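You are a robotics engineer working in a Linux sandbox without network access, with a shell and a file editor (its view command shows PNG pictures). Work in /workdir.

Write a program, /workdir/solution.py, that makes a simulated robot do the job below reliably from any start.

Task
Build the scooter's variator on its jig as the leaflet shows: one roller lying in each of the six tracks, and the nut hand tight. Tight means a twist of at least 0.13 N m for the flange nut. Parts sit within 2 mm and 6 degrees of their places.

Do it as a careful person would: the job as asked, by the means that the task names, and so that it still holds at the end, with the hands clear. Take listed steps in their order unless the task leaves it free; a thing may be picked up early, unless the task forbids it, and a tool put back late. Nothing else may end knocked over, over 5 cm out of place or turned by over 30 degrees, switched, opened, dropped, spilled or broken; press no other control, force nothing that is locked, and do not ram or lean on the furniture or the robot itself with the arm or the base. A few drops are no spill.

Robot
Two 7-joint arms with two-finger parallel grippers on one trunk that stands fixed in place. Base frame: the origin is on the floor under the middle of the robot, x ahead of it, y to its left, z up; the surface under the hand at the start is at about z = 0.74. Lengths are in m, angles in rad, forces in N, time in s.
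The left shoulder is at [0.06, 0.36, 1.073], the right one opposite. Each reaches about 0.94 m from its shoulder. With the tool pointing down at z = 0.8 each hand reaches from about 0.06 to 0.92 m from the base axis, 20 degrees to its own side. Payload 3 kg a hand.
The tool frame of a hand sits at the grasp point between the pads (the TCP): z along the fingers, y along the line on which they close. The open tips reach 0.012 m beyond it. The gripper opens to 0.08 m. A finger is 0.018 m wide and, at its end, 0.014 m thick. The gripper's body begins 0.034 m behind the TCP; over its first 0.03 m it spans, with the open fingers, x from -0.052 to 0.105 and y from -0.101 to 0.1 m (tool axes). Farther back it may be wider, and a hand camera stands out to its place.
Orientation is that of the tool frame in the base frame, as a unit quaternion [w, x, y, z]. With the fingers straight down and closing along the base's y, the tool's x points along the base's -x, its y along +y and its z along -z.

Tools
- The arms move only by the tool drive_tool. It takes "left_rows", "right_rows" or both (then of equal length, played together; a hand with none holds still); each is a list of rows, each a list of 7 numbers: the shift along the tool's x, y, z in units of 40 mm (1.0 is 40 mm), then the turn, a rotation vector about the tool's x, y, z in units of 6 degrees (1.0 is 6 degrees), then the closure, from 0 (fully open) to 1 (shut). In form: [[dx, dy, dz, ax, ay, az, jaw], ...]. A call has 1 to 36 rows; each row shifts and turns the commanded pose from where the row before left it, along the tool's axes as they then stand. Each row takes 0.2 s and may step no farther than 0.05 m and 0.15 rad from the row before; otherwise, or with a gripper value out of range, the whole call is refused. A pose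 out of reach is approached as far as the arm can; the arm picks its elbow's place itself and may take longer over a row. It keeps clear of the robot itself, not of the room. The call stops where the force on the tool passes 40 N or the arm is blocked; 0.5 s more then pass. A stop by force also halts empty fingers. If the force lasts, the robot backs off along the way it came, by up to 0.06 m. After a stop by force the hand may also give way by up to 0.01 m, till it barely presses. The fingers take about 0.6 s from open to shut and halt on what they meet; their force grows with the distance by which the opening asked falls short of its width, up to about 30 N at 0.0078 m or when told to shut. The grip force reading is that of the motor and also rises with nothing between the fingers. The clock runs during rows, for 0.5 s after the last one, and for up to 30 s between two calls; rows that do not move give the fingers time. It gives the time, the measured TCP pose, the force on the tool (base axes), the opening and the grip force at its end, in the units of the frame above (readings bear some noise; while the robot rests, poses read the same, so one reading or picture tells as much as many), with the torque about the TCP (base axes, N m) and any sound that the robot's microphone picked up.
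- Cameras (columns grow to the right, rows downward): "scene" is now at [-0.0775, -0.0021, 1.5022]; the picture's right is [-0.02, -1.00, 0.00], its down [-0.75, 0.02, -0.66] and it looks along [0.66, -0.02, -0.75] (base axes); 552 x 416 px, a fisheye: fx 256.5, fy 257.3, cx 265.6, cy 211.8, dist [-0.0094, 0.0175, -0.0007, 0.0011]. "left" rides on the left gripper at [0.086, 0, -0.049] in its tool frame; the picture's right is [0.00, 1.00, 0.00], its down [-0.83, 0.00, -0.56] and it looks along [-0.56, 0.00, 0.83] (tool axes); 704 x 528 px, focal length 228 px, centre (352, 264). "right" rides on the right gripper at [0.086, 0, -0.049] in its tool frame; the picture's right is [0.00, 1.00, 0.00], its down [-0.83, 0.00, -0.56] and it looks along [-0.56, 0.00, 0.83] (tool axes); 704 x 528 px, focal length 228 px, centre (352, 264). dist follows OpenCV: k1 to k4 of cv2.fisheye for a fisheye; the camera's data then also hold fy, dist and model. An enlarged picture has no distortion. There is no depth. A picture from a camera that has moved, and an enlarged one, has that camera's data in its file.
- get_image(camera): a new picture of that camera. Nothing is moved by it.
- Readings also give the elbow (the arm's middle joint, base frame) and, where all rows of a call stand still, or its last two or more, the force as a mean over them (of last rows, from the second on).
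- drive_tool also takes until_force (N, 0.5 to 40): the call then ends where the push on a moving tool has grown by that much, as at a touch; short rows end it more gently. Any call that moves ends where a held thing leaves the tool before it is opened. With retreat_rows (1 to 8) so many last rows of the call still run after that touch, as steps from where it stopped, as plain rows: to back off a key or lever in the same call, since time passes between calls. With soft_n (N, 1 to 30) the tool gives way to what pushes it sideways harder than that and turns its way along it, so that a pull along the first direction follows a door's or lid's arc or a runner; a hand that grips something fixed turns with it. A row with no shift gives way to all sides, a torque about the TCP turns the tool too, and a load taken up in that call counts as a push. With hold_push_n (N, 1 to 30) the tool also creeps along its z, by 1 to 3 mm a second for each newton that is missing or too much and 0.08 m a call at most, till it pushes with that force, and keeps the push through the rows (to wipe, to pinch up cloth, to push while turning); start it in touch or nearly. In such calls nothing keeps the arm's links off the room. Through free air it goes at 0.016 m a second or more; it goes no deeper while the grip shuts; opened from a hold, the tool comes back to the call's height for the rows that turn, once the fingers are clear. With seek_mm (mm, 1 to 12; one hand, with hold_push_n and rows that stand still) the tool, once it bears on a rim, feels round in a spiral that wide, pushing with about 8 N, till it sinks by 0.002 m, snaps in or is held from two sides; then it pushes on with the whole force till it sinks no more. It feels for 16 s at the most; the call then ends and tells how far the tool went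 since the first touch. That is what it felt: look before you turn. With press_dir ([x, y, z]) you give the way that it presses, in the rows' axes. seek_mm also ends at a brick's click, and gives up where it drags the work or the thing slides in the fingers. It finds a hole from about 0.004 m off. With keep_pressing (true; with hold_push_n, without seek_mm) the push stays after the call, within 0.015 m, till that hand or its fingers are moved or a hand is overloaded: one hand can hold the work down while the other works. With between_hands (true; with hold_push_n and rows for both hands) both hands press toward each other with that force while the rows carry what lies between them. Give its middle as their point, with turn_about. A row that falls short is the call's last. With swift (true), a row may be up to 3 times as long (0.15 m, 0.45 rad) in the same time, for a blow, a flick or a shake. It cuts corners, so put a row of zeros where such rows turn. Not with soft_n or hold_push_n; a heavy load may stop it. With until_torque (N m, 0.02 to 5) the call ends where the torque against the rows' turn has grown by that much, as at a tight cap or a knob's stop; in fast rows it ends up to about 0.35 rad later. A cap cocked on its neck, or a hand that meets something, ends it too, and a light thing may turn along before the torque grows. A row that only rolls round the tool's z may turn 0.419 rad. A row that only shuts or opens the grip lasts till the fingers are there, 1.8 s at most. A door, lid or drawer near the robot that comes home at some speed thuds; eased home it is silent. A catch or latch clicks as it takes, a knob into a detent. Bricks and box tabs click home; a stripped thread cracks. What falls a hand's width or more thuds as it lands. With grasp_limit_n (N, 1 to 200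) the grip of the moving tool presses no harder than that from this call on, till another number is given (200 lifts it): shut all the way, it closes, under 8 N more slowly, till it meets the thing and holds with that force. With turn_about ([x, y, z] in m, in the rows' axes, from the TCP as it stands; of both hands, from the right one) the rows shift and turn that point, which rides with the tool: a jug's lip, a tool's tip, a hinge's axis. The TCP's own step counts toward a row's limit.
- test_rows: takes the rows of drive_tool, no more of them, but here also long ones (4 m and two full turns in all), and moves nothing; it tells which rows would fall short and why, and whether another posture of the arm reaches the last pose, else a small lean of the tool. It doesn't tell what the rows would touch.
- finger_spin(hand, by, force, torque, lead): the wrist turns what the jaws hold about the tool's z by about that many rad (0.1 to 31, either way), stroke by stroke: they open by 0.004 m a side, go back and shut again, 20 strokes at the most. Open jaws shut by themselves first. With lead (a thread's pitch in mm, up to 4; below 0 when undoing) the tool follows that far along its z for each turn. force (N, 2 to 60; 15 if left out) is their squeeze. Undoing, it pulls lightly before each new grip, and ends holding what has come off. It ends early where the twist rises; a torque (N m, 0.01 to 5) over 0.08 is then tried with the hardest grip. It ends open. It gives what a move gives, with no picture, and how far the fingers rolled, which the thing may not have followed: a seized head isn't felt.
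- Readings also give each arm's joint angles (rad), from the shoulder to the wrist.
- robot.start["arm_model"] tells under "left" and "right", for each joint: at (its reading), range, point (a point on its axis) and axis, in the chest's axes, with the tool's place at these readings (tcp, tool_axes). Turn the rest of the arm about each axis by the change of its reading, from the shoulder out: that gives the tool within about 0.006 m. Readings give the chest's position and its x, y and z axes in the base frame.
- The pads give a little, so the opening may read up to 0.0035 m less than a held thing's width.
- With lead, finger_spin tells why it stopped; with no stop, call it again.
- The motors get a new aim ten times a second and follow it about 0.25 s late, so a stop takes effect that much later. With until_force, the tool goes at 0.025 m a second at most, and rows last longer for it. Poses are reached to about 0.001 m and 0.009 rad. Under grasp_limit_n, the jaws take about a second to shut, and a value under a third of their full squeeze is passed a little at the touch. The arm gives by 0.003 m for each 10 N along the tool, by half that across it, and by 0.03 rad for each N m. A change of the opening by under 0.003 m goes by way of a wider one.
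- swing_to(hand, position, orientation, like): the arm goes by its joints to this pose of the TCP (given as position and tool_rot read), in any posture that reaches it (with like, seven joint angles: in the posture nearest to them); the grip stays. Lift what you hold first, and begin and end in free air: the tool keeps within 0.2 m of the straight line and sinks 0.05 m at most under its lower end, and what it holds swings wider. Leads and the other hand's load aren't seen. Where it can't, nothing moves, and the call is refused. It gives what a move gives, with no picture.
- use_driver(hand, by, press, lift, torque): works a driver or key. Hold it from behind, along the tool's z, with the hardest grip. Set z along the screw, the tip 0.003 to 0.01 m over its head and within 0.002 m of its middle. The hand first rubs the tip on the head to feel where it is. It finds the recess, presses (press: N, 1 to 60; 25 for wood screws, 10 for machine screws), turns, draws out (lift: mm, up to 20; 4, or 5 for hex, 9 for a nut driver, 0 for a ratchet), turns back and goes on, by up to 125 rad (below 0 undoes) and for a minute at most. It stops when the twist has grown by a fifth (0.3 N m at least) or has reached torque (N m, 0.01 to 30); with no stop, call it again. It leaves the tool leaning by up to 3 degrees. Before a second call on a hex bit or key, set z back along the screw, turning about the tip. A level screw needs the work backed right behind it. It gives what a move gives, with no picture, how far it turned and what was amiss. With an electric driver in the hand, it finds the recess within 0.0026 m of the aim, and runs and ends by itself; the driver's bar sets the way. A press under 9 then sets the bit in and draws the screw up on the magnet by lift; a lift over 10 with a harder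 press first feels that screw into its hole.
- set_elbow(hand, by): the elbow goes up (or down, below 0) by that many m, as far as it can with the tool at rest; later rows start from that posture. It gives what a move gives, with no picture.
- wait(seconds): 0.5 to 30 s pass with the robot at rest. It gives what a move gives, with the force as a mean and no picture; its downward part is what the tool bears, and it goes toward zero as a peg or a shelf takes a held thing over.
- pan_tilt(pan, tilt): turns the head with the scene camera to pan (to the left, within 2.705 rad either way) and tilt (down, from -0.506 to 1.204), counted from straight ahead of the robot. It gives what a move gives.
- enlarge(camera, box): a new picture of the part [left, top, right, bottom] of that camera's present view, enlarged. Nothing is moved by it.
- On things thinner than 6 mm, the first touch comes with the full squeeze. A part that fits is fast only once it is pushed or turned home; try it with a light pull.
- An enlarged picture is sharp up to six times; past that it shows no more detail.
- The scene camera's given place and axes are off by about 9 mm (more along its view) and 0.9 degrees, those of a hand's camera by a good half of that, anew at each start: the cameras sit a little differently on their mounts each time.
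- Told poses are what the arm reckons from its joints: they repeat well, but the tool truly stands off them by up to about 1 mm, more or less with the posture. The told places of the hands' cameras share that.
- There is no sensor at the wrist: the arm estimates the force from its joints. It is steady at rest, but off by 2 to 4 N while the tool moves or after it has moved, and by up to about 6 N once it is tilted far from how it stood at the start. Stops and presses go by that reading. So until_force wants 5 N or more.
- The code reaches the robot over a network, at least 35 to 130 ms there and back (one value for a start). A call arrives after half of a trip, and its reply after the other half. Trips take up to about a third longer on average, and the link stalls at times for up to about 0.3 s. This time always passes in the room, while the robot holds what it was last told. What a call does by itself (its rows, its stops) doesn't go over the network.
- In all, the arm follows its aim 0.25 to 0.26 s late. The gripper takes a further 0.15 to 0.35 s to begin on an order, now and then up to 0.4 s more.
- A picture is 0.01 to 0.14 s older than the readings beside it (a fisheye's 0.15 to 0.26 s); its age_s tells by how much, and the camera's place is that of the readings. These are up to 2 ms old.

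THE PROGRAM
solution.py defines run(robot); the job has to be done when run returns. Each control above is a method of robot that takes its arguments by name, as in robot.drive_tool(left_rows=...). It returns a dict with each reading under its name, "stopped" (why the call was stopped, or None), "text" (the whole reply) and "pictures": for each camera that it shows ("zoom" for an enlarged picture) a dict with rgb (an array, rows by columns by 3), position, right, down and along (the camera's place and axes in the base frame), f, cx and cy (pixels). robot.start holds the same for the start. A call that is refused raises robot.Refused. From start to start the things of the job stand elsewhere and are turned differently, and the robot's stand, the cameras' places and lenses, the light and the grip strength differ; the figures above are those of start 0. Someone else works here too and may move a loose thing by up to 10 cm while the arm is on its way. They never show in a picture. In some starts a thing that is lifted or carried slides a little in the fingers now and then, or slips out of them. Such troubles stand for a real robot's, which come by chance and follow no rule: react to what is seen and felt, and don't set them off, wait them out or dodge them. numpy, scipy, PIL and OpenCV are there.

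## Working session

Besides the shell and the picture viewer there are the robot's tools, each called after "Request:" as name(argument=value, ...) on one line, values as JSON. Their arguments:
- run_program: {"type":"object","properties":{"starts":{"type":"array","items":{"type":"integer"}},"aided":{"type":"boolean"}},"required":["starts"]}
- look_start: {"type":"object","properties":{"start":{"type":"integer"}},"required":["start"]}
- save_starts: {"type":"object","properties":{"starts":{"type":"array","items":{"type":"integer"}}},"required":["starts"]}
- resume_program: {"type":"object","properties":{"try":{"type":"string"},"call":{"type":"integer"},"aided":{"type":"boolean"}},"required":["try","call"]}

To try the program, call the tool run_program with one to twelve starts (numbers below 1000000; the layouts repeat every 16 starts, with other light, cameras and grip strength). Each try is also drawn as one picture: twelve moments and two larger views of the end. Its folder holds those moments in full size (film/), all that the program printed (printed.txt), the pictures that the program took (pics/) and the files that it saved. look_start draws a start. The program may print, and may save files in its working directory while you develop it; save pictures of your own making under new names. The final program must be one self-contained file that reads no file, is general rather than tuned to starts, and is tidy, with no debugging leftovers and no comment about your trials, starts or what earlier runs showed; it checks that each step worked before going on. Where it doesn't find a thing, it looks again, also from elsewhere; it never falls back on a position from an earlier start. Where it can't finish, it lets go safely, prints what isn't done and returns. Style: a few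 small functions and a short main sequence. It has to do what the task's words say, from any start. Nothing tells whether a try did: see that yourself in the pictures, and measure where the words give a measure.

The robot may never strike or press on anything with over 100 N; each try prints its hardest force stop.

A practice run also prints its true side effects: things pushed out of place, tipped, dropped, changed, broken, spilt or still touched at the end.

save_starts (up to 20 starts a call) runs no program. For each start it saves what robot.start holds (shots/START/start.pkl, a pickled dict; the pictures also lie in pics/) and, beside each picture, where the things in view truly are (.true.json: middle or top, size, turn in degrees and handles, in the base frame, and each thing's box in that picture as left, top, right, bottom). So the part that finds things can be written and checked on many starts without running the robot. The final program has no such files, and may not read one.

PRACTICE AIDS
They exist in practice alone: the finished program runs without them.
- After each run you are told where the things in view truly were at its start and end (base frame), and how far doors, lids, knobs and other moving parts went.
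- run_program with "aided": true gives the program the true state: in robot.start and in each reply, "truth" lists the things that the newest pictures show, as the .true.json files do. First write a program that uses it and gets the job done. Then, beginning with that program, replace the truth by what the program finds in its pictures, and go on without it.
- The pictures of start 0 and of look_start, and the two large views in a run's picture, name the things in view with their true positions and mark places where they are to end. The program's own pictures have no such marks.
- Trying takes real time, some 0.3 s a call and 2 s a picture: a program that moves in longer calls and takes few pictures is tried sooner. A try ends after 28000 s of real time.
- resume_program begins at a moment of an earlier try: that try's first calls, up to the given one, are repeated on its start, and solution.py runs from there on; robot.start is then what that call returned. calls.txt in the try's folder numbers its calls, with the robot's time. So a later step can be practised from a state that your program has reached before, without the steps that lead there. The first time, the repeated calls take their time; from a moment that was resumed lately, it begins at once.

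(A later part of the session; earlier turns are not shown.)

```bash
cd /workdir && sed -n 1200,1645p solution.py
```

```text
        if score > 0.6:
            views.append(view)
            seen.append(T)
    if len(views) < 4:
        raise Mishap(f"the {hand.side} camera does not see the jig well")
    hand.white = np.percentile(views[-1].colours(apply(seen[-1], LABEL)), 75, axis=0)
    hand.mount, jig = fit_mount(views, seen, bench.jig)
    return jig


def scan(bench, hand, y, tip=0.0):
    """Looks anew at a strip of the table, y to the left of the jig."""
    point = apply(bench.jig, (-40, y, 0))
    hand.set_gap(80, move=False)
    go(bench, hand, hand.facing(point, 320, 0, tip), land=False)
    if 200 < abs(y) < 350:
        bench.find_board(hand.look(apply(bench.jig, (-75, 275 * hand.sign, 0)), 220), hand.sign)
    bench.forget(point, 75, Y)
    for x in (-140, 10):
        bench.find_parts(hand.look(apply(bench.jig, (x, y, 0)), 125))


def survey(bench):
    """Finds the jig, sets both hands by it, and finds the parts."""
    bench.set_jig(find_jig(bench, bench.hands[0]))
    for hand in bench.hands:
        jig = calibrate(bench, hand)
        if hand is bench.hands[0]:
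            bench.set_jig(raised(jig, TABLE - jig[2, 3]))
        hand.aim = shift((bench.jig - jig)[:3, 3]) @ hand.aim
        hand.offset = hand.offset + (bench.jig - jig)[:3, 3]
        for y in (225, 75, 375, 525):
            scan(bench, hand, y * hand.sign)


def find(bench, shape):
    """The loose parts of a shape; looks for one, from other places too, if none is known."""
    last = bench.last_place[1] - bench.jig[1, 3]
    strips = sorted(range(-525, 526, 150), key=lambda y: abs(y - last))
    for y, tip in [(last, 10)] + [(y, 20) for y in strips] + [(y * 6 / 7, -10) for y in strips] + [(None, None)]:
        parts = [part for part in bench.loose if part.shape is shape]
        if parts:
            return [part for part in parts if bench.on_work(part.middle)] or parts
        if y is not None:
            scan(bench, bench.hands[int(y > 0)], y, tip)
    raise Mishap(f"no {shape.name} is to be seen")


def inspect(bench, hand, part, pose):
    """A part as a hand sees it from a pose close by, or from above if the view from there is poor."""
    if bench.on_work(part.middle):
        return part
    eye = (pose @ hand.mount)[:3, 3]
    poor = bench.hides(part, eye) or angle_between(eye - part.middle, Z) > 52
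    go(bench, hand, hand.above(part.middle) if poor else pose, land=False)
    bench.forget(part.middle, part.shape.radius + 3)
    bench.last_place = part.middle
    for radius in (part.shape.radius + 25, 130):
        bench.find_parts(hand.look(part.middle, radius))
        near = [other for other in bench.loose if other.shape is part.shape and norm(other.middle - part.middle) < 15]
        if near:
            return near[0]
    return None


def regard(bench, hand):
    """Corrects the pose of the part in a hand by a picture."""
    shape, held = hand.load.shape, hand.load.pose
    view = hand.look(apply(hand.pose, hand.load.middle), 1.3 * max(shape.radius, shape.height / 2) + 6)
    view = bench.screened(view, shape)
    guesses = [view.tool @ held @ turn(Z * a) for a in ((0, -15, 15, 30) if shape is NUT else (0,))]
    slack = (2, 2, 2, 3, 3, 3)
    fits = [refine(view, shape, view.tool @ shift(Z * slide) @ held, slack) for slide in (0, -2.5, 2.5)]
    score, T = max(fits + [locate(view, shape, guesses, 5, slack)], key=lambda fit: fit[0])
    if score > 0.35:
        seen = Part(shape, inv(view.tool) @ T)
        ray = seen.middle - hand.mount[:3, 3]
        doubt = (seen.middle - hand.load.middle)[0] * (shape is ROLLER)  # the fingers hide its distance
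        hand.load = Part(shape, shift(-doubt * ray / ray[0]) @ seen.pose)
    return score > 0.35


def view_work(bench, hand, from_above=False):
    """A picture of the work, from the robot's side or from above."""
    point = apply(bench.jig, Z * 72)
    pose = hand.above(point) if from_above else hand.facing(point, 160, bearing(point - hand.shoulder))
    go(bench, hand, pose, land=False)
    view = hand.look(point, 52)
    bench.refit(view)
    return view


def check_work(bench, hand, shape):
    """Looks which parts of a shape sit in their places; tells whether they are more than before."""
    before = bench.missing(shape)
    hand.set_gap(45, move=False)
    view = view_work(bench, hand, from_above=shape is ROLLER)
    bench.forget(bench.jig[:3, 3], 43)
    if shape is ROLLER:
        for seat in bench.seats(shape):
            bench.check_track(view, seat)
    else:
        for seat in bench.free_seats(shape):
            bench.check_seat(view, shape, seat)
    if shape is PLATE:
        bench.refit(view)
    if shape in (ROLLER, BUSH, WASHER, NUT) and bench.missing(shape) >= before:
        bench.find_stray(view, shape)
    return bench.missing(shape) < before


# ------------------------------------------------------------------ handling

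NUDGES = np.vstack([np.zeros(3)] + [polar(radius, first + np.array([0, 180, 90, 270]))
                                    for radius, first in ((1.0, 0), (1.5, 45), (2.2, 0))])


def pick(bench, plan):
    hand, shape, tool = plan.hand, plan.part.shape, plan.start @ plan.grip.tool
    up = unit(Z - tool[:3, 1] * tool[2, 1])
    flat = shape.height < 3 and apply(plan.grip.tool, FINGER)[:, 2].min() > 0
    hand.set_gap(plan.grip.width + OPENING, move=False)
    go(bench, hand, shift(35 * up) @ tool)
    bench.forget(plan.part.middle, shape.radius + 3)
    if hand.feel(raised(tool, -2 * flat), 5) > 2.5 + 2 * flat:
        raise Mishap(f"something is in the way of the fingers at the {shape.name}")
    hand.set_gap(0)
    if not 0.65 * plan.grip.width < hand.gap < plan.grip.width + 4.5:
        hand.set_gap(plan.grip.width + OPENING)
        raise Mishap(f"the fingers missed the {shape.name}")
    hand.load = Part(shape, shift((inv(hand.pose) @ tool)[:3, 3] * (1, 0, 1)) @ inv(plan.grip.tool))
    hand.move(shift(20 * up) @ hand.aim, 8)


def let_go(hand, wider=OPENING):
    hand.load = None
    hand.set_gap(hand.gap + wider)
    hand.play(hand.path(hand.aim, raised(hand.aim, 45), 20))
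    hand.aim = hand.pose if hand.misses(hand.aim) else hand.aim


def carry(bench, hand, pose):
    """Brings the part in a hand to a pose, or higher if it would be hidden there; tells whether it is seen."""
    tool = pose @ inv(hand.load.pose)
    go(bench, hand, raised(tool, 30 * bench.hides(Part(hand.load.shape, pose), (tool @ hand.mount)[:3, 3])))
    return regard(bench, hand)


def lower(bench, hand, goal, short, seek=False):
    """Lowers the part in a hand till it is less than some way short of a pose, trying a little to
    each side where it is caught. Gives the shift by which it went down."""
    for nudge in apply(turn(Z * (bearing(hand.aim[:3, 1]) - 90)), NUDGES[:5] if seek else NUDGES):
        tool = shift(nudge) @ goal @ inv(hand.load.pose)
        hand.move(raised(tool, max(hand.aim[2, 3] - tool[2, 3], 0)))
        if hand.feel(tool) > short and seek:
            hand.press([hand.aim] * 2, 10, seek_mm=2.5)
        if hand.pose[2, 3] - tool[2, 3] < short:
            return nudge
        hand.move(raised(hand.aim, hand.pose[2, 3] + 4 - hand.aim[2, 3]), 8)
        regard(bench, hand)
    raise Mishap(f"the {hand.load.shape.name} does not go down")


def set_down(bench, hand, pose):
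    """Sets the part in a hand on the table."""
    shape = hand.load.shape
    carry(bench, hand, raised(pose, 25))
    hand.feel(raised(pose, -1) @ inv(hand.load.pose))
    let_go(hand)
    bench.sightings.append(bench.settled(shape, pose))


def put_away(bench, hand):
    """Sets the part in a hand on a free spot, as nearly at rest as the grip allows."""
    shape, spot = hand.load.shape, free_spot(bench, hand.load) + Z * 8
    places = [(min(tilt, abs(tilt - 90) + 20 if shape.topples else 180) / 3, shape.resting(spot, tilt, yaw))
              for tilt in range(0, 181, 15) for yaw in range(0, 360, 30)]
    _, poses = best_holds(hand, shape, [Grip(inv(hand.load.pose), hand.gap, 0)], places, bench.blocks())
    set_down(bench, hand, raised(poses[0], -8))


def shove(bench, part, goals):
    """Looks closely at a part that seems hemmed in and, if it is, pushes it into the open."""
    hand = bench.hands[int(part.middle[1] > 0)]
    hand.set_gap(60, move=False)
    part = inspect(bench, hand, part, hand.above(part.middle))
    if not part or choose(bench, [part], goals):
        return
    cost, hand, tool, way = plan_shove(bench, part)
    if cost == np.inf:
        raise Mishap(f"there is no way to take hold of the {part.shape.name}")
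    hand.set_gap(0, move=False)
    go(bench, hand, raised(tool, 30))
    bench.forget(part.middle, 1)
    bench.last_place = part.middle + way
    if hand.feel(tool) > 4:
        raise Mishap(f"something is in the way of the fingers at the {part.shape.name}")
    hand.play(hand.path(tool, shift(way) @ tool, 3), until_force=25)
    hand.move(shift(Z * 40 - 3 * unit(way)) @ hand.aim, 15)


def fetch(bench, shape, goals):
    """Picks up a part so that it can be brought to a goal, by way of the table if need be."""
    for _ in range(7):
        parts = find(bench, shape)
        plan = choose(bench, parts, goals)
        if not plan:
            shove(bench, parts[0], goals)
            continue
        plan.hand.set_gap(plan.grip.width + OPENING, move=False)
        part = inspect(bench, plan.hand, plan.part, plan.start @ plan.grip.tool @ shift(-Z * 60))
        holds = pick_plans(bench, [plan.hand], part) if part else []
        if part and plan.stopover:
            plan = complete(bench, holds + pinch_plans(bench, [plan.hand], part), [(0, plan.goal)])
            if plan:
                pick(bench, plan)
                set_down(bench, plan.hand, plan.goal)
        elif plan := complete(bench, holds, goals):
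            pick(bench, plan)
            return plan
    raise Mishap(f"the {shape.name} could not be brought into a good grip")


def turn_sheave(bench, angle):
    """Turns the sheave on the shaft by one of its pins, or by the bush on it."""
    sheave, = bench.fitted(SHEAVE)
    arc = [sheave.pose @ turn(Z * a) for a in np.linspace(0, angle, int(abs(angle) / 6) + 3)]
    blocks = [TABLE_TOP] + bench.furniture + sheave.blocks[:3] + sum((p.blocks for p in bench.fitted(PLATE)), [])
    options = []
    for hand, seat in itertools.product(bench.hands, ON_SHEAVE[BUSH]):
        shape, knob = (PIN, seat[:3, 3] * (1, 1, 0)) if bench.is_free(BUSH, sheave.pose @ seat) else (BUSH, seat[:3, 3])
        grips = [grip._replace(tool=T @ grip.tool) for grip in GRIPS[shape] for T in PIN.likenesses]
        tools = np.array([shift(apply(T, knob)) for T in arc])[:, None] @ np.array([grip.tool for grip in grips])
        costs = hold_costs(hand, tools[[0, len(arc) // 2, -1]], grips[0].width, blocks).max(axis=0)
        costs += [grip.cost + (hand is not bench.hands[0]) for grip in grips] + bench.whim(len(grips))
        options.append((costs.min(), hand, list(tools[:, costs.argmin()]), grips[0].width))
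    cost, hand, tools, width = min(options, key=lambda option: option[0])
    if cost == np.inf:
        raise Mishap("no pin of the sheave is within reach")
    hand.set_gap(width + OPENING, move=False)
    go(bench, hand, raised(tools[0], 25))
    if hand.feel(tools[0]) > 2:
        raise Mishap("something is in the way of the fingers at the sheave")
    hand.set_gap(width - 3.5)
    hand.follow(tools[1:])
    let_go(hand)
    bench.move_built(sheave, arc[-1], ROTOR)
    view_work(bench, hand, from_above=True)


# ------------------------------------------------------------------ building

def bring_seat_near(bench, shape):
    """Turns the sheave while all its free seats are much harder to reach than they could be."""
    grips = [grip for grip in GRIPS[shape] if (grip.width == 13 if shape is ROLLER else grip.cost < 0.4)]
    for _ in range(3):
        sheave, angles = bench.fitted(SHEAVE)[0], np.arange(-180, 180, 15)
        first, *others = [inv(sheave.pose) @ seat for seat in bench.free_seats(shape)]
        costs = []
        for T in [sheave.pose @ turn(Z * a) for a in angles]:
            blocks = [block for part in bench.built if part is not sheave for block in part.blocks[:2]
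                      if part.shape not in ON_SHEAVE] + Part(SHEAVE, T).blocks + bench.furniture
            costs.append(min(best_holds(hand, shape, grips, releases(shape, T @ first), blocks)[0].min()
                             for hand in bench.hands))
        here = [0] + [bearing(apply(seat, shape.middle)) - bearing(apply(first, shape.middle)) for seat in others]
        if not np.interp(here, angles, np.minimum(costs, 99), period=360).min() > min(costs) + 3:
            return
        turns = wrap(angles[np.array(costs) < min(costs) + 1.2, None] - here).ravel()
        turn_sheave(bench, np.clip(min(turns, key=abs), -60, 60))


def square_sheave(bench):
    """Turns the sheave, and the plate with it, as the leaflet shows them."""
    for _ in range(3):
        error = wrap(SHEAVE_YAW - bearing((inv(bench.jig) @ bench.fitted(PLATE)[0].pose)[:3, 0]), 120)
        if abs(error) < 2:
            return
        turn_sheave(bench, error)


def lay_roller(bench, plan):
    """Lowers a roller into its track, and lets go only once it is between the track's walls."""
    hand, over = plan.hand, inv(bench.fitted(SHEAVE)[0].pose) @ plan.goal
    carry(bench, hand, raised(plan.goal, 22))
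    if norm(hand.load.middle - apply(inv(plan.grip.tool), ROLLER.middle)) > 2.5:
        raise Mishap("the roller has shifted in the fingers")
    outward = unit((apply(plan.goal, ROLLER.middle) - bench.jig[:3, 3]) * (1, 1, 0))
    slant, trim = Z + 0.15 * outward, 0.0
    for side in (0, 0, 0.7, -0.7) * 2 + (1.3, -1.3):
        bench.refit(hand.look(apply(bench.jig, Z * 72), 52))
        tool = bench.fitted(SHEAVE)[0].pose @ over @ shift(Z * (side - trim)) @ plan.grip.tool
        hand.move(shift(14 * slant) @ tool)
        if hand.feel(tool, 2.5) < 1.3:
            return let_go(hand, 4)
        trim += 0.5 * ((hand.pose - tool)[:3, 3] @ plan.goal[:3, 2] - trim)
        hand.move(shift(22 * slant) @ tool, 15)
    raise Mishap("the roller does not go into its track")


def plug_bush(bench, plan):
    """Slides a bush onto its pin, and then, taking the pin along, into the plate's hole."""
    hand, goal = plan.hand, plan.goal
    holes = apply(bench.fitted(PLATE)[0].pose, PINS)
    hole = holes[norm(holes - goal[:3, 3], axis=1).argmin()]
    if not carry(bench, hand, raised(goal, 17.5)):
        raise Mishap("the guide bush has shifted in the fingers")
    nudge = lower(bench, hand, raised(goal, 7), 2.5)
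    lower(bench, hand, placed(goal, (*(hole + nudge)[:2], goal[2, 3] - 2)), 2.8, seek=True)
    let_go(hand)


def slide_on_shaft(bench, plan):
    hand, goal = plan.hand, plan.goal
    if not carry(bench, hand, raised(goal, TABLE + SHAFT_TIP + 4.5 - goal[2, 3])):
        raise Mishap(f"the {hand.load.shape.name} has shifted in the fingers")
    lower(bench, hand, goal, 2.5)
    let_go(hand)


def build_in(bench, shape):
    """Brings one part of a shape into its place."""
    if bench.setbacks and check_work(bench, bench.hands[0], shape):
        return
    if shape in ON_SHEAVE and not any(bench.on_work(part.middle) for part in bench.loose):
        bring_seat_near(bench, shape)
    if shape is WASHER:
        square_sheave(bench)
    plan = fetch(bench, shape, [place for seat in bench.free_seats(shape) for place in releases(shape, seat)])
    {ROLLER: lay_roller, BUSH: plug_bush}.get(shape, slide_on_shaft)(bench, plan)
    if not check_work(bench, plan.hand, shape):
        raise Mishap(f"the {shape.name} does not sit in its place")


def see_nut(bench, hand):
    """The height and the yaw of the nut on the shaft, corrected by a picture."""
    nut, = bench.fitted(NUT)
    view = bench.screened(hand.look(nut.middle, 26), NUT)
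    guesses = [raised(T, z) for T in spun(nut.pose, 60, 20) for z in (0, -2.5, 2.5)]
    score, T = max((refine(view, NUT, T, (0.3, 0.3, 2, 1, 1, 10)) for T in guesses), key=lambda fit: fit[0])
    T = T if score > 0.35 else nut.pose
    return T[2, 3] - TABLE, bearing(T[:3, 0])


def plan_strokes(bench):
    """The hand, the grip, and the range of the nut's yaw (from, to) through which they can best turn it."""
    yaws, nut = np.arange(0, 720, 10), bench.fitted(NUT)[0]
    grips = [grip for grip in GRIPS[NUT] if grip.width == 19 and grip.cost < 3]
    poses = np.array([bench.on_shaft(NUT_SEAT, yaw) for yaw in yaws])
    options = []
    for hand in bench.hands:
        costs = hold_costs(hand, poses[:, None] @ np.array([grip.tool for grip in grips]), 21, bench.blocks(nut))
        for span, first in itertools.product((6, 7, 13, 19), range(36)):
            worst = costs[first:first + span + 1].max(axis=0) + [grip.cost for grip in grips]
            options.append((worst.min() + 30 / span, hand, grips[worst.argmin()], yaws[first + span], yaws[first]))
    cost, *best = min(options, key=lambda option: option[0])
    if cost == np.inf:
        raise Mishap("the nut is out of reach")
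    return best


def tighten(bench):
    """Turns the nut down, stroke by stroke, till it resists enough to force the jaws apart."""
    hand, grip, most, least = plan_strokes(bench)

    def tools(height, start, end, step, pitch=0.0):
        return [bench.on_shaft(height + pitch * (yaw - start) / 360, yaw) @ grip.tool
                for yaw in np.linspace(start, end, int(abs(end - start) / step) + 2)]

    hand.set_gap(28, move=False)
    go(bench, hand, bench.on_shaft(SEATS[NUT] + 20, most - 30) @ grip.tool)
    yaw = most - 30
    for stroke in range(70):
        last = yaw
        if stroke % 3 == 0:
            height, yaw = see_nut(bench, hand)
        yaw = most - (most - yaw) % 60
        hand.set_gap(28, move=False)
        hand.play([hand.aim] + tools(height if stroke else SEATS[NUT] + 20, last, yaw, 24), (0.6, 0.6), swift=True)
        if not stroke and hand.feel(bench.on_shaft(height, yaw) @ grip.tool) > 3:
            raise Mishap("something is in the way of the fingers at the nut")
        hand.set_gap(0)
        gap = hand.gap
        bench.set_jig(shift((hand.pose - hand.aim)[:3, 3] * (0.4, 0.4, 0)) @ bench.jig)  # the jig may creep
        while yaw > least:
            end = max(least, yaw - (25 if height < NUT_SEAT + 1.5 else 360))
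            stop = hand.play(tools(height - 0.7 * (height > 98), yaw, end, 14, 1.5), until_torque=0.45, swift=True)
            reached = end + wrap(bearing((hand.pose @ inv(grip.tool))[:3, 0]) - end)
            height, yaw = height - 1.5 * (yaw - reached) / 360, reached if stop else end
            if hand.gap > gap + 0.6 and height < NUT_SEAT + 1.5:
                return let_go(hand)
            if stop:
                break
        bench.move_built(bench.fitted(NUT)[0], bench.on_shaft(height, yaw))
    raise Mishap("the nut does not get tight")


# ------------------------------------------------------------------- the job

def clear_hands(bench):
    """Sets down what the hands hold, and gets them clear of the table."""
    for hand in bench.hands:
        hand.aim = hand.pose
        if not hand.load and hand.pose[2, 3] < TABLE + 160:
            bench.last_place = hand.pose[:3, 3]
            let_go(hand)
        if hand.tangled:
            hand.retire(bench.blocks())
        if hand.load:
            put_away(bench, hand)


def recover(bench):
    """Clears the hands after a mishap, and looks at the table where it happened."""
    clear_hands(bench)
    if bench.jig is not None and (bench.built or bench.sightings):
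        y = bench.last_place[1] - bench.jig[1, 3]
        scan(bench, bench.hands[int(y > 0)], y, 10)


def persist(bench, step, *arguments):
    """Does a step, and tries it again after a mishap."""
    for bench.setbacks in range(min(8, bench.patience)):
        try:
            if bench.setbacks:
                recover(bench)
            return step(bench, *arguments)
        except Mishap as mishap:
            bench.patience -= 1
            print(f"Setback: {mishap}.")
    raise Mishap("too many setbacks")


def run(robot):
    bench = Bench([Hand(robot, "right"), Hand(robot, "left")])
    try:
        persist(bench, survey)
        for shape in ORDER:
            while bench.missing(shape):
                persist(bench, build_in, shape)
        persist(bench, tighten)
    except Mishap:
        missing = [f"{shape.name} ({bench.missing(shape)})" for shape in ORDER if bench.missing(shape)]
        print(f"Not done: the nut is not tight; parts not built in: {', '.join(missing) or 'none'}.")
    for step in [clear_hands] + [functools.partial(park, hand=hand) for hand in bench.hands]:
        with contextlib.suppress(Mishap):
            step(bench)
```

```bash
cd /workdir && cp solution.py dev/final_v7.py && md5sum solution.py
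```

```text
3389548b938a9a5fbdead23c6d45bec5  solution.py
```

Request:
run_program(starts=[160,161,162,163,164,165,166,167,168,169,170,171])

```text
start 160: the program ran to its end; ended at 727 s after 396 calls; force stops 0; side effects: none; picture: runs/043_start160/film.png
truly, at the start (base frame, m): dark shim middle [0.554, 0.353, 0.763], turned -86.0 degrees; steel sleeve middle [0.658, 0.434, 0.754], turned 30.0 degrees; sliding sheave middle [0.656, 0.33, 0.771], turned -86.0 degrees; ramp plate middle [0.661, 0.195, 0.77], turned -86.0 degrees; bright washer middle [0.563, 0.224, 0.763], turned -86.0 degrees; roller weight middle [0.511, -0.388, 0.748], turned 154.0 degrees; roller weight middle [0.524, -0.195, 0.748], turned -29.0 degrees; roller weight middle [0.606, -0.306, 0.76], turned 102.0 degrees; roller weight middle [0.739, -0.196, 0.76], turned 149.0 degrees; roller weight middle [0.52, -0.35, 0.748], turned 170.0 degrees; roller weight middle [0.706, -0.304, 0.76], turned 156.0 degrees; guide bush middle [0.564, -0.299, 0.759], turned 157.0 degrees; guide bush middle [0.671, -0.122, 0.747], turned -77.0 degrees; guide bush middle [0.551, -0.096, 0.747], turned 28.0 degrees; flange nut middle [0.614, 0.061, 0.747], turned -14.0 degrees; roller board middle [0.64, -0.285, 0.749], turned -90.0 degrees
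truly, at the end (base frame, m): dark shim middle [0.715, -0.01, 0.788], turned 141.0 degrees; steel sleeve middle [0.715, -0.01, 0.803], turned 32.0 degrees; sliding sheave middle [0.715, -0.009, 0.808], turned -88.0 degrees; ramp plate middle [0.711, -0.01, 0.823], turned -88.0 degrees; bright washer middle [0.715, -0.01, 0.831], turned -131.0 degrees; roller weight middle [0.734, -0.02, 0.807], turned 152.0 degrees; roller weight middle [0.697, -0.021, 0.807], turned -149.0 degrees; roller weight middle [0.716, -0.031, 0.807], turned 92.0 degrees; roller weight middle [0.696, 0.001, 0.807], turned 153.0 degrees; roller weight middle [0.734, 0.002, 0.807], turned -148.0 degrees; roller weight middle [0.714, 0.012, 0.807], turned -89.0 degrees; guide bush middle [0.731, 0.02, 0.821], turned 159.0 degrees; guide bush middle [0.733, -0.037, 0.821], turned 177.0 degrees; guide bush middle [0.682, -0.011, 0.821], turned 38.0 degrees; flange nut middle [0.715, -0.01, 0.839], turned -29.0 degrees; roller board middle [0.64, -0.285, 0.749], turned -90.0 degrees
Setback: the fingers missed the roller.

start 161: the program ran to its end; ended at 1162 s after 514 calls; force stops 0; side effects: none; picture: runs/043_start161/film.png
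truly, at the start (base frame, m): dark shim middle [0.63, 0.365, 0.763], turned -90.0 degrees; steel sleeve middle [0.733, 0.404, 0.766], turned 103.0 degrees; sliding sheave middle [0.73, 0.335, 0.772], turned -90.0 degrees; ramp plate middle [0.726, 0.2, 0.771], turned -90.0 degrees; bright washer middle [0.63, 0.235, 0.763], turned -90.0 degrees; roller weight middle [0.644, -0.29, 0.76], turned 129.0 degrees; roller weight middle [0.72, -0.257, 0.76], turned 50.0 degrees; roller weight middle [0.617, -0.44, 0.746], turned 150.0 degrees; roller weight middle [0.579, -0.274, 0.746], turned -98.0 degrees; roller weight middle [0.571, -0.29, 0.746], turned -118.0 degrees; roller weight middle [0.807, -0.167, 0.748], turned 134.0 degrees; guide bush middle [0.628, 0.002, 0.747], turned -99.0 degrees; guide bush middle [0.692, -0.171, 0.759], turned -84.0 degrees; guide bush middle [0.638, -0.051, 0.747], turned 93.0 degrees; flange nut middle [0.57, 0.18, 0.747], turned -168.0 degrees; sheave board middle [0.69, 0.265, 0.753], turned -90.0 degrees
truly, at the end (base frame, m): dark shim middle [0.765, -0.01, 0.788], turned -139.0 degrees; steel sleeve middle [0.765, -0.01, 0.803], turned -28.0 degrees; sliding sheave middle [0.765, -0.009, 0.808], turned -89.0 degrees; ramp plate middle [0.767, -0.006, 0.823], turned 151.0 degrees; bright washer middle [0.765, -0.01, 0.831], turned 77.0 degrees; roller weight middle [0.784, -0.019, 0.807], turned -28.0 degrees; roller weight middle [0.766, -0.031, 0.807], turned -88.0 degrees; roller weight middle [0.764, 0.012, 0.807], turned 90.0 degrees; roller weight middle [0.746, 0.001, 0.807], turned 152.0 degrees; roller weight middle [0.783, 0.002, 0.807], turned 32.0 degrees; guide bush middle [0.732, -0.01, 0.821], turned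 -109.0 degrees; guide bush middle [0.781, 0.019, 0.821], turned 67.0 degrees; guide bush middle [0.782, -0.038, 0.821], turned -127.0 degrees; flange nut middle [0.765, -0.01, 0.839], turned -7.0 degrees; roller board middle [0.69, -0.285, 0.749], turned -90.0 degrees; sheave board middle [0.69, 0.265, 0.753], turned -90.0 degrees
Setback: the roller has shifted in the fingers.
Setback: the roller has slipped out of the fingers.

start 162: the program ran to its end; ended at 984 s after 486 calls; force stops 0; side effects: none; picture: runs/043_start162/film.png
truly, at the start (base frame, m): dark shim middle [0.61, 0.309, 0.763], turned -90.0 degrees; steel sleeve middle [0.597, 0.409, 0.754], turned 156.0 degrees; sliding sheave middle [0.719, 0.38, 0.762], turned 174.0 degrees; ramp plate middle [0.706, 0.143, 0.77], turned -90.0 degrees; bright washer middle [0.61, 0.179, 0.763], turned -90.0 degrees; roller weight middle [0.569, -0.274, 0.748], turned -99.0 degrees; roller weight middle [0.611, -0.372, 0.76], turned -1.0 degrees; roller weight middle [0.828, -0.228, 0.748], turned -70.0 degrees; roller weight middle [0.586, -0.516, 0.748], turned -88.0 degrees; roller weight middle [0.714, -0.219, 0.76], turned -133.0 degrees; roller weight middle [0.562, -0.228, 0.748], turned -131.0 degrees; guide bush middle [0.696, -0.289, 0.759], turned -88.0 degrees; guide bush middle [0.544, -0.395, 0.747], turned -165.0 degrees; guide bush middle [0.74, -0.185, 0.747], turned -3.0 degrees; flange nut middle [0.819, 0.115, 0.747], turned -79.0 degrees; roller board middle [0.69, -0.335, 0.749], turned -90.0 degrees
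truly, at the end (base frame, m): dark shim middle [0.765, -0.059, 0.788], turned 177.0 degrees; steel sleeve middle [0.765, -0.06, 0.803], turned 55.0 degrees; sliding sheave middle [0.764, -0.06, 0.808], turned 149.0 degrees; ramp plate middle [0.767, -0.057, 0.823], turned 149.0 degrees; bright washer middle [0.765, -0.059, 0.831], turned -121.0 degrees; roller weight middle [0.746, -0.049, 0.807], turned -31.0 degrees; roller weight middle [0.783, -0.05, 0.807], turned -152.0 degrees; roller weight middle [0.783, -0.071, 0.807], turned -31.0 degrees; roller weight middle [0.764, -0.082, 0.807], turned 89.0 degrees; roller weight middle [0.746, -0.07, 0.807], turned 28.0 degrees; guide bush middle [0.78, -0.089, 0.821], turned 51.0 degrees; guide bush middle [0.782, -0.032, 0.821], turned 83.0 degrees; guide bush middle [0.732, -0.06, 0.821], turned -4.0 degrees; flange nut middle [0.765, -0.06, 0.839], turned -25.0 degrees; roller board middle [0.69, -0.335, 0.749], turned -90.0 degrees
Setback: the flange nut has slipped out of the fingers.

start 163: the program ran to its end; ended at 1008 s after 533 calls; force stops 0; side effects: none; picture: runs/043_start163/film.png
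truly, at the start (base frame, m): dark shim middle [0.68, 0.365, 0.763], turned -90.0 degrees; steel sleeve middle [0.75, 0.433, 0.754], turned -23.0 degrees; sliding sheave middle [0.78, 0.335, 0.772], turned -90.0 degrees; ramp plate middle [0.776, 0.2, 0.771], turned -90.0 degrees; bright washer middle [0.68, 0.235, 0.763], turned -90.0 degrees; roller weight middle [0.679, -0.454, 0.748], turned -125.0 degrees; roller weight middle [0.656, -0.396, 0.76], turned 80.0 degrees; roller weight middle [0.675, -0.171, 0.76], turned 37.0 degrees; roller weight middle [0.768, -0.153, 0.76], turned -26.0 degrees; roller weight middle [0.632, -0.434, 0.748], turned 179.0 degrees; roller weight middle [0.609, -0.287, 0.748], turned -120.0 degrees; guide bush middle [0.714, -0.247, 0.759], turned 178.0 degrees; guide bush middle [0.705, -0.119, 0.747], turned -148.0 degrees; guide bush middle [0.712, -0.299, 0.759], turned -13.0 degrees; flange nut middle [0.599, 0.095, 0.747], turned -168.0 degrees; sheave board middle [0.74, 0.265, 0.753], turned -90.0 degrees
truly, at the end (base frame, m): dark shim middle [0.815, -0.01, 0.788], turned -118.0 degrees; steel sleeve middle [0.815, -0.009, 0.803], turned 0.0 degrees; sliding sheave middle [0.815, -0.009, 0.808], turned 153.0 degrees; ramp plate middle [0.817, -0.006, 0.823], turned 152.0 degrees; bright washer middle [0.814, -0.009, 0.831], turned 104.0 degrees; roller weight middle [0.834, -0.019, 0.807], turned 151.0 degrees; roller weight middle [0.814, 0.013, 0.807], turned -89.0 degrees; roller weight middle [0.797, -0.02, 0.807], turned -148.0 degrees; guide bush middle [0.83, 0.021, 0.821], turned 131.0 degrees; guide bush middle [0.832, -0.036, 0.821], turned 56.0 degrees; guide bush middle [0.782, -0.01, 0.821], turned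 155.0 degrees; flange nut middle [0.814, -0.009, 0.839], turned -113.0 degrees
Setback: the fingers missed the guide bush.

start 164: the program ran to its end; ended at 1363 s after 679 calls; force stops 0; side effects: none; picture: runs/043_start164/film.png
truly, at the start (base frame, m): dark shim middle [0.68, 0.415, 0.763], turned -90.0 degrees; steel sleeve middle [0.618, 0.254, 0.754], turned 94.0 degrees; sliding sheave middle [0.76, 0.488, 0.762], turned -100.0 degrees; ramp plate middle [0.776, 0.25, 0.771], turned -90.0 degrees; bright washer middle [0.68, 0.285, 0.763], turned -90.0 degrees; roller weight middle [0.756, -0.41, 0.748], turned -109.0 degrees; roller weight middle [0.604, -0.093, 0.748], turned 36.0 degrees; roller weight middle [0.771, -0.372, 0.76], turned -8.0 degrees; roller weight middle [0.658, -0.132, 0.76], turned -46.0 degrees; roller weight middle [0.658, -0.023, 0.748], turned 7.0 degrees; roller weight middle [0.713, -0.08, 0.748], turned -18.0 degrees; guide bush middle [0.595, -0.256, 0.747], turned 14.0 degrees; guide bush middle [0.711, -0.118, 0.759], turned -139.0 degrees; guide bush middle [0.791, -0.06, 0.747], turned -172.0 degrees; flange nut middle [0.61, -0.012, 0.747], turned 0.0 degrees; roller board middle [0.74, -0.235, 0.749], turned -90.0 degrees
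truly, at the end (base frame, m): dark shim middle [0.815, 0.04, 0.788], turned -65.0 degrees; steel sleeve middle [0.815, 0.041, 0.803], turned 64.0 degrees; sliding sheave middle [0.815, 0.041, 0.808], turned 154.0 degrees; ramp plate middle [0.817, 0.037, 0.823], turned 33.0 degrees; bright washer middle [0.815, 0.04, 0.831], turned 74.0 degrees; roller weight middle [0.835, 0.032, 0.807], turned 157.0 degrees; roller weight middle [0.814, 0.063, 0.807], turned 94.0 degrees; roller weight middle [0.833, 0.053, 0.807], turned 34.0 degrees; roller weight middle [0.798, 0.029, 0.807], turned -144.0 degrees; roller weight middle [0.796, 0.051, 0.807], turned -29.0 degrees; roller weight middle [0.817, 0.02, 0.807], turned 93.0 degrees; guide bush middle [0.782, 0.039, 0.821], turned -164.0 degrees; guide bush middle [0.833, 0.013, 0.821], turned 98.0 degrees; guide bush middle [0.83, 0.07, 0.821], turned 24.0 degrees; flange nut middle [0.815, 0.04, 0.839], turned -171.0 degrees; sheave board middle [0.74, 0.315, 0.753], turned -90.0 degrees

start 165: the program ran to its end; ended at 2166 s after 999 calls; force stops 0; side effects: none; picture: runs/043_start165/film.png
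truly, at the start (base frame, m): dark shim middle [0.576, 0.369, 0.763], turned -95.0 degrees; steel sleeve middle [0.664, 0.109, 0.754], turned -98.0 degrees; sliding sheave middle [0.566, 0.456, 0.759], turned 163.0 degrees; ramp plate middle [0.658, 0.197, 0.77], turned -95.0 degrees; bright washer middle [0.565, 0.239, 0.763], turned -95.0 degrees; roller weight middle [0.618, -0.02, 0.748], turned -26.0 degrees; roller weight middle [0.549, -0.372, 0.76], turned -48.0 degrees; roller weight middle [0.648, -0.349, 0.76], turned 177.0 degrees; roller weight middle [0.75, -0.216, 0.748], turned -153.0 degrees; roller weight middle [0.507, -0.226, 0.748], turned 8.0 degrees; roller weight middle [0.71, -0.422, 0.76], turned 6.0 degrees; guide bush middle [0.493, -0.269, 0.747], turned 57.0 degrees; guide bush middle [0.499, -0.005, 0.747], turned -47.0 degrees; guide bush middle [0.507, -0.378, 0.747], turned -116.0 degrees; flange nut middle [0.705, 0.414, 0.75], turned 176.0 degrees; roller board middle [0.64, -0.285, 0.749], turned -90.0 degrees
truly, at the end (base frame, m): dark shim middle [0.714, -0.01, 0.788], turned 133.0 degrees; steel sleeve middle [0.715, -0.01, 0.803], turned -89.0 degrees; sliding sheave middle [0.716, -0.01, 0.808], turned 148.0 degrees; ramp plate middle [0.658, 0.197, 0.77], turned -95.0 degrees; bright washer middle [0.565, 0.239, 0.763], turned -95.0 degrees; roller weight middle [0.697, -0.02, 0.807], turned -151.0 degrees; roller weight middle [0.697, 0.001, 0.807], turned 148.0 degrees; roller weight middle [0.734, -0.021, 0.807], turned 149.0 degrees; roller weight middle [0.575, -0.025, 0.748], turned -31.0 degrees; roller weight middle [0.717, 0.012, 0.807], turned 88.0 degrees; roller weight middle [0.714, -0.031, 0.807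], turned 88.0 degrees; guide bush middle [0.493, -0.269, 0.747], turned 57.0 degrees; guide bush middle [0.499, -0.005, 0.747], turned -47.0 degrees; guide bush middle [0.507, -0.378, 0.747], turned -116.0 degrees; flange nut middle [0.705, 0.414, 0.75], turned 176.0 degrees; roller board middle [0.64, -0.285, 0.749], turned -90.0 degrees
Setback: the roller could not be brought into a good grip.
Setback: the roller could not be brought into a good grip.
Setback: the roller could not be brought into a good grip.
Setback: the roller could not be brought into a good grip.
Setback: the roller could not be brought into a good grip.
Setback: the roller could not be brought into a good grip.
Setback: the roller could not be brought into a good grip.
Setback: the roller could not be brought into a good grip.
Setback: the roller could not be brought into a good grip.
Not done: the nut is not tight; parts not built in: roller (1), ramp plate (1), guide bush (3), bright washer (1), flange nut (1).

start 166: the program ran to its end; ended at 954 s after 464 calls; force stops 0; side effects: none; picture: runs/043_start166/film.png
truly, at the start (base frame, m): dark shim middle [0.68, 0.265, 0.763], turned -90.0 degrees; steel sleeve middle [0.679, 0.351, 0.754], turned -8.0 degrees; sliding sheave middle [0.762, 0.337, 0.762], turned -19.0 degrees; ramp plate middle [0.776, 0.1, 0.771], turned -90.0 degrees; bright washer middle [0.68, 0.135, 0.763], turned -90.0 degrees; roller weight middle [0.664, -0.052, 0.748], turned 28.0 degrees; roller weight middle [0.633, -0.551, 0.748], turned -121.0 degrees; roller weight middle [0.752, -0.339, 0.76], turned 46.0 degrees; roller weight middle [0.62, -0.243, 0.748], turned 170.0 degrees; roller weight middle [0.754, -0.488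, 0.76], turned 177.0 degrees; roller weight middle [0.697, -0.212, 0.748], turned 133.0 degrees; guide bush middle [0.816, -0.261, 0.759], turned -36.0 degrees; guide bush middle [0.653, -0.093, 0.747], turned -109.0 degrees; guide bush middle [0.596, -0.492, 0.747], turned -73.0 degrees; flange nut middle [0.687, -0.13, 0.747], turned -167.0 degrees; roller board middle [0.74, -0.385, 0.749], turned -90.0 degrees
truly, at the end (base frame, m): dark shim middle [0.815, -0.11, 0.788], turned -53.0 degrees; steel sleeve middle [0.815, -0.11, 0.803], turned -59.0 degrees; sliding sheave middle [0.815, -0.109, 0.808], turned 36.0 degrees; ramp plate middle [0.811, -0.11, 0.823], turned -85.0 degrees; bright washer middle [0.815, -0.11, 0.831], turned -106.0 degrees; roller weight middle [0.796, -0.101, 0.807], turned 156.0 degrees; roller weight middle [0.833, -0.097, 0.807], turned 36.0 degrees; roller weight middle [0.818, -0.131, 0.807], turned 95.0 degrees; roller weight middle [0.813, -0.088, 0.807], turned 97.0 degrees; roller weight middle [0.798, -0.122, 0.807], turned 36.0 degrees; guide bush middle [0.829, -0.08, 0.821], turned -58.0 degrees; guide bush middle [0.783, -0.112, 0.821], turned -130.0 degrees; guide bush middle [0.835, -0.137, 0.821], turned 104.0 degrees; flange nut middle [0.815, -0.11, 0.839], turned -77.0 degrees; roller board middle [0.74, -0.385, 0.749], turned -90.0 degrees

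start 167: the program ran to its end; ended at 714 s after 393 calls; force stops 0; side effects: none; picture: runs/043_start167/film.png
truly, at the start (base frame, m): dark shim middle [0.53, 0.415, 0.763], turned -90.0 degrees; steel sleeve middle [0.508, 0.024, 0.754], turned 41.0 degrees; sliding sheave middle [0.63, 0.385, 0.772], turned -90.0 degrees; ramp plate middle [0.626, 0.25, 0.771], turned -90.0 degrees; bright washer middle [0.53, 0.285, 0.763], turned -90.0 degrees; roller weight middle [0.457, 0.07, 0.748], turned -174.0 degrees; roller weight middle [0.475, -0.25, 0.748], turned -59.0 degrees; roller weight middle [0.467, -0.331, 0.748], turned 45.0 degrees; roller weight middle [0.573, -0.326, 0.76], turned -2.0 degrees; roller weight middle [0.67, -0.22, 0.76], turned 1.0 degrees; roller weight middle [0.548, -0.397, 0.748], turned -51.0 degrees; guide bush middle [0.456, -0.179, 0.747], turned 26.0 degrees; guide bush middle [0.62, -0.099, 0.759], turned -14.0 degrees; guide bush middle [0.539, -0.372, 0.759], turned -80.0 degrees; flange nut middle [0.457, 0.305, 0.747], turned -20.0 degrees; sheave board middle [0.59, 0.315, 0.753], turned -90.0 degrees
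truly, at the end (base frame, m): dark shim middle [0.665, 0.04, 0.788], turned -134.0 degrees; steel sleeve middle [0.665, 0.04, 0.803], turned 39.0 degrees; sliding sheave middle [0.665, 0.04, 0.808], turned -89.0 degrees; ramp plate middle [0.661, 0.04, 0.823], turned -88.0 degrees; bright washer middle [0.664, 0.041, 0.831], turned -118.0 degrees; roller weight middle [0.683, 0.052, 0.807], turned -149.0 degrees; roller weight middle [0.647, 0.03, 0.807], turned -150.0 degrees; roller weight middle [0.646, 0.05, 0.807], turned 153.0 degrees; roller weight middle [0.666, 0.019, 0.807], turned 91.0 degrees; guide bush middle [0.632, 0.04, 0.821], turned 66.0 degrees; guide bush middle [0.682, 0.012, 0.821], turned 8.0 degrees; guide bush middle [0.681, 0.069, 0.821], turned -65.0 degrees; flange nut middle [0.665, 0.04, 0.839], turned -106.0 degrees; sheave board middle [0.59, 0.315, 0.753], turned -90.0 degrees; white wiping cloth middle [0.778, 0.571, 0.763], its own corners [[0.792, 0.481, 0.741], [0.803, 0.565, 0.741], [0.785, 0.655, 0.741], [0.774, 0.498, 0.749]], 18% lying open; roller board middle [0.59, -0.235, 0.749], turned -90.0 degrees

start 168: the program ran to its end; ended at 751 s after 383 calls; force stops 0; side effects: none; picture: runs/043_start168/film.png
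truly, at the start (base frame, m): dark shim middle [0.569, 0.307, 0.763], turned -93.0 degrees; steel sleeve middle [0.51, -0.064, 0.754], turned 24.0 degrees; sliding sheave middle [0.668, 0.272, 0.771], turned -93.0 degrees; ramp plate middle [0.657, 0.137, 0.77], turned -93.0 degrees; bright washer middle [0.563, 0.177, 0.763], turned -93.0 degrees; roller weight middle [0.651, -0.416, 0.76], turned -115.0 degrees; roller weight middle [0.549, -0.403, 0.76], turned -123.0 degrees; roller weight middle [0.504, -0.436, 0.748], turned -179.0 degrees; roller weight middle [0.597, -0.247, 0.76], turned 0.0 degrees; roller weight middle [0.77, -0.274, 0.748], turned -116.0 degrees; roller weight middle [0.613, -0.563, 0.748], turned -90.0 degrees; guide bush middle [0.572, -0.495, 0.759], turned -114.0 degrees; guide bush middle [0.667, -0.554, 0.747], turned 18.0 degrees; guide bush middle [0.517, -0.286, 0.747], turned 88.0 degrees; flange nut middle [0.572, -0.2, 0.747], turned -100.0 degrees; sheave board middle [0.624, 0.204, 0.753], turned -93.0 degrees
truly, at the end (base frame, m): dark shim middle [0.715, -0.11, 0.788], turned 87.0 degrees; steel sleeve middle [0.715, -0.11, 0.803], turned 5.0 degrees; sliding sheave middle [0.716, -0.11, 0.808], turned 152.0 degrees; ramp plate middle [0.711, -0.11, 0.823], turned -88.0 degrees; bright washer middle [0.716, -0.11, 0.831], turned -105.0 degrees; roller weight middle [0.715, -0.088, 0.807], turned -88.0 degrees; roller weight middle [0.735, -0.119, 0.807], turned -27.0 degrees; roller weight middle [0.734, -0.099, 0.807], turned -148.0 degrees; guide bush middle [0.683, -0.111, 0.821], turned -121.0 degrees; guide bush middle [0.731, -0.081, 0.821], turned 43.0 degrees; guide bush middle [0.733, -0.138, 0.821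], turned 54.0 degrees; flange nut middle [0.715, -0.11, 0.839], turned -154.0 degrees; roller board middle [0.64, -0.385, 0.749], turned -90.0 degrees

start 169: the program ran to its end; ended at 1215 s after 598 calls; force stops 0; side effects: none; picture: runs/043_start169/film.png
truly, at the start (base frame, m): dark shim middle [0.696, 0.377, 0.763], turned -91.0 degrees; steel sleeve middle [0.811, 0.291, 0.766], turned -14.0 degrees; sliding sheave middle [0.764, 0.463, 0.759], turned 168.0 degrees; ramp plate middle [0.79, 0.211, 0.77], turned -91.0 degrees; bright washer middle [0.695, 0.247, 0.763], turned -91.0 degrees; roller weight middle [0.871, -0.151, 0.76], turned -124.0 degrees; roller weight middle [0.714, -0.111, 0.748], turned 179.0 degrees; roller weight middle [0.842, -0.254, 0.76], turned -47.0 degrees; roller weight middle [0.831, -0.423, 0.76], turned -175.0 degrees; roller weight middle [0.764, -0.184, 0.76], turned -179.0 degrees; roller weight middle [0.647, -0.234, 0.748], turned 146.0 degrees; guide bush middle [0.738, -0.402, 0.759], turned -119.0 degrees; guide bush middle [0.648, -0.415, 0.747], turned 137.0 degrees; guide bush middle [0.763, -0.088, 0.747], turned 56.0 degrees; flange nut middle [0.69, 0.024, 0.747], turned 156.0 degrees; sheave board middle [0.755, 0.276, 0.753], turned -91.0 degrees
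truly, at the end (base frame, m): dark shim middle [0.865, -0.009, 0.788], turned -143.0 degrees; steel sleeve middle [0.865, -0.009, 0.803], turned -49.0 degrees; sliding sheave middle [0.865, -0.009, 0.808], turned 30.0 degrees; ramp plate middle [0.867, -0.006, 0.823], turned 149.0 degrees; bright washer middle [0.865, -0.01, 0.831], turned 33.0 degrees; roller weight middle [0.865, 0.012, 0.807], turned 91.0 degrees; roller weight middle [0.846, -0.02, 0.807], turned 30.0 degrees; roller weight middle [0.884, -0.02, 0.807], turned -29.0 degrees; roller weight middle [0.883, 0.002, 0.807], turned 30.0 degrees; roller weight middle [0.846, 0.002, 0.807], turned -30.0 degrees; roller weight middle [0.865, -0.03, 0.807], turned -88.0 degrees; guide bush middle [0.882, 0.019, 0.821], turned -33.0 degrees; guide bush middle [0.832, -0.009, 0.821], turned -35.0 degrees; guide bush middle [0.881, -0.038, 0.821], turned -138.0 degrees; flange nut middle [0.865, -0.01, 0.839], turned -156.0 degrees

start 170: the program ran to its end; ended at 1248 s after 545 calls; force stops 0; side effects: none; picture: runs/043_start170/film.png
truly, at the start (base frame, m): dark shim middle [0.658, 0.253, 0.763], turned -90.0 degrees; steel sleeve middle [0.656, -0.039, 0.754], turned -22.0 degrees; sliding sheave middle [0.758, 0.222, 0.771], turned -90.0 degrees; ramp plate middle [0.753, 0.087, 0.77], turned -90.0 degrees; bright washer middle [0.657, 0.123, 0.763], turned -90.0 degrees; roller weight middle [0.628, -0.294, 0.746], turned -90.0 degrees; roller weight middle [0.861, -0.31, 0.748], turned 160.0 degrees; roller weight middle [0.758, -0.513, 0.76], turned -51.0 degrees; roller weight middle [0.821, -0.233, 0.748], turned 73.0 degrees; roller weight middle [0.669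, -0.423, 0.76], turned -180.0 degrees; roller weight middle [0.601, -0.268, 0.748], turned -130.0 degrees; guide bush middle [0.898, -0.285, 0.747], turned 82.0 degrees; guide bush middle [0.716, -0.17, 0.747], turned -95.0 degrees; guide bush middle [0.626, -0.404, 0.747], turned 68.0 degrees; flange nut middle [0.635, -0.148, 0.747], turned -137.0 degrees; sheave board middle [0.718, 0.152, 0.753], turned -90.0 degrees
truly, at the end (base frame, m): dark shim middle [0.816, -0.11, 0.788], turned -76.0 degrees; steel sleeve middle [0.815, -0.11, 0.803], turned 175.0 degrees; sliding sheave middle [0.816, -0.11, 0.808], turned 117.0 degrees; ramp plate middle [0.753, 0.087, 0.77], turned -90.0 degrees; bright washer middle [0.657, 0.123, 0.763], turned -90.0 degrees; roller weight middle [0.675, -0.05, 0.748], turned 32.0 degrees; roller weight middle [0.861, -0.31, 0.748], turned 160.0 degrees; roller weight middle [0.837, -0.111, 0.807], turned -1.0 degrees; roller weight middle [0.794, -0.109, 0.807], turned -3.0 degrees; roller weight middle [0.804, -0.128, 0.807], turned 56.0 degrees; roller weight middle [0.825, -0.129, 0.807], turned -63.0 degrees; guide bush middle [0.898, -0.285, 0.747], turned 82.0 degrees; guide bush middle [0.716, -0.17, 0.747], turned -95.0 degrees; guide bush middle [0.626, -0.404, 0.747], turned 68.0 degrees; flange nut middle [0.635, -0.148, 0.747], turned -137.0 degrees; roller board middle [0.74, -0.385, 0.749], turned -90.0 degrees
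Setback: the fingers missed the roller.
Setback: the roller has shifted in the fingers.
Setback: the roller has shifted in the fingers.
Setback: the roller has shifted in the fingers.
Setback: the roller has shifted in the fingers.
Setback: the roller has shifted in the fingers.
Setback: the roller has shifted in the fingers.
Setback: the roller has shifted in the fingers.
Setback: the roller has shifted in the fingers.
Setback: the roller has shifted in the fingers.
Setback: the roller has shifted in the fingers.
Setback: the roller has shifted in the fingers.
Setback: the roller has shifted in the fingers.
Setback: the roller has shifted in the fingers.
Setback: the roller has shifted in the fingers.
Setback: the roller has shifted in the fingers.
Not done: the nut is not tight; parts not built in: roller (2), ramp plate (1), guide bush (3), bright washer (1), flange nut (1).

start 171: the program ran to its end; ended at 818 s after 431 calls; force stops 0; side effects: none; picture: runs/043_start171/film.png
truly, at the start (base frame, m): dark shim middle [0.505, 0.248, 0.763], turned -84.0 degrees; steel sleeve middle [0.61, 0.346, 0.754], turned -61.0 degrees; sliding sheave middle [0.608, 0.228, 0.771], turned -84.0 degrees; ramp plate middle [0.618, 0.094, 0.77], turned -84.0 degrees; bright washer middle [0.519, 0.119, 0.763], turned -84.0 degrees; roller weight middle [0.475, -0.321, 0.748], turned -94.0 degrees; roller weight middle [0.516, -0.417, 0.76], turned 129.0 degrees; roller weight middle [0.582, -0.421, 0.76], turned -34.0 degrees; roller weight middle [0.565, -0.552, 0.746], turned 142.0 degrees; roller weight middle [0.499, -0.088, 0.748], turned -26.0 degrees; roller weight middle [0.532, -0.22, 0.748], turned -47.0 degrees; guide bush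 middle [0.64, -0.512, 0.759], turned 41.0 degrees; guide bush middle [0.684, -0.252, 0.759], turned -151.0 degrees; guide bush middle [0.6, -0.258, 0.759], turned -151.0 degrees; flange nut middle [0.558, -0.079, 0.747], turned 17.0 degrees; sheave board middle [0.575, 0.155, 0.753], turned -84.0 degrees
truly, at the end (base frame, m): dark shim middle [0.665, -0.11, 0.788], turned -111.0 degrees; steel sleeve middle [0.665, -0.11, 0.803], turned -177.0 degrees; sliding sheave middle [0.665, -0.109, 0.808], turned -84.0 degrees; ramp plate middle [0.661, -0.11, 0.823], turned -85.0 degrees; bright washer middle [0.665, -0.111, 0.831], turned -82.0 degrees; roller weight middle [0.667, -0.131, 0.807], turned 96.0 degrees; roller weight middle [0.685, -0.118, 0.807], turned -24.0 degrees; roller weight middle [0.648, -0.122, 0.807], turned -145.0 degrees; roller weight middle [0.683, -0.097, 0.807], turned 38.0 degrees; guide bush middle [0.679, -0.079, 0.821], turned 98.0 degrees; guide bush middle [0.632, -0.113, 0.821], turned -62.0 degrees; guide bush middle [0.685, -0.136, 0.821], turned -168.0 degrees; flange nut middle [0.665, -0.11, 0.839], turned 40.0 degrees; roller board middle [0.59, -0.385, 0.749], turned -90.0 degrees; white wiping cloth middle [0.778, 0.421, 0.763], its own corners [[0.792, 0.33, 0.741], [0.804, 0.415, 0.741], [0.785, 0.505, 0.741], [0.775, 0.348, 0.749]], 18% lying open
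Setback: the guide bush does not sit in its place.
Setback: the guide bush has slipped out of the fingers.
```

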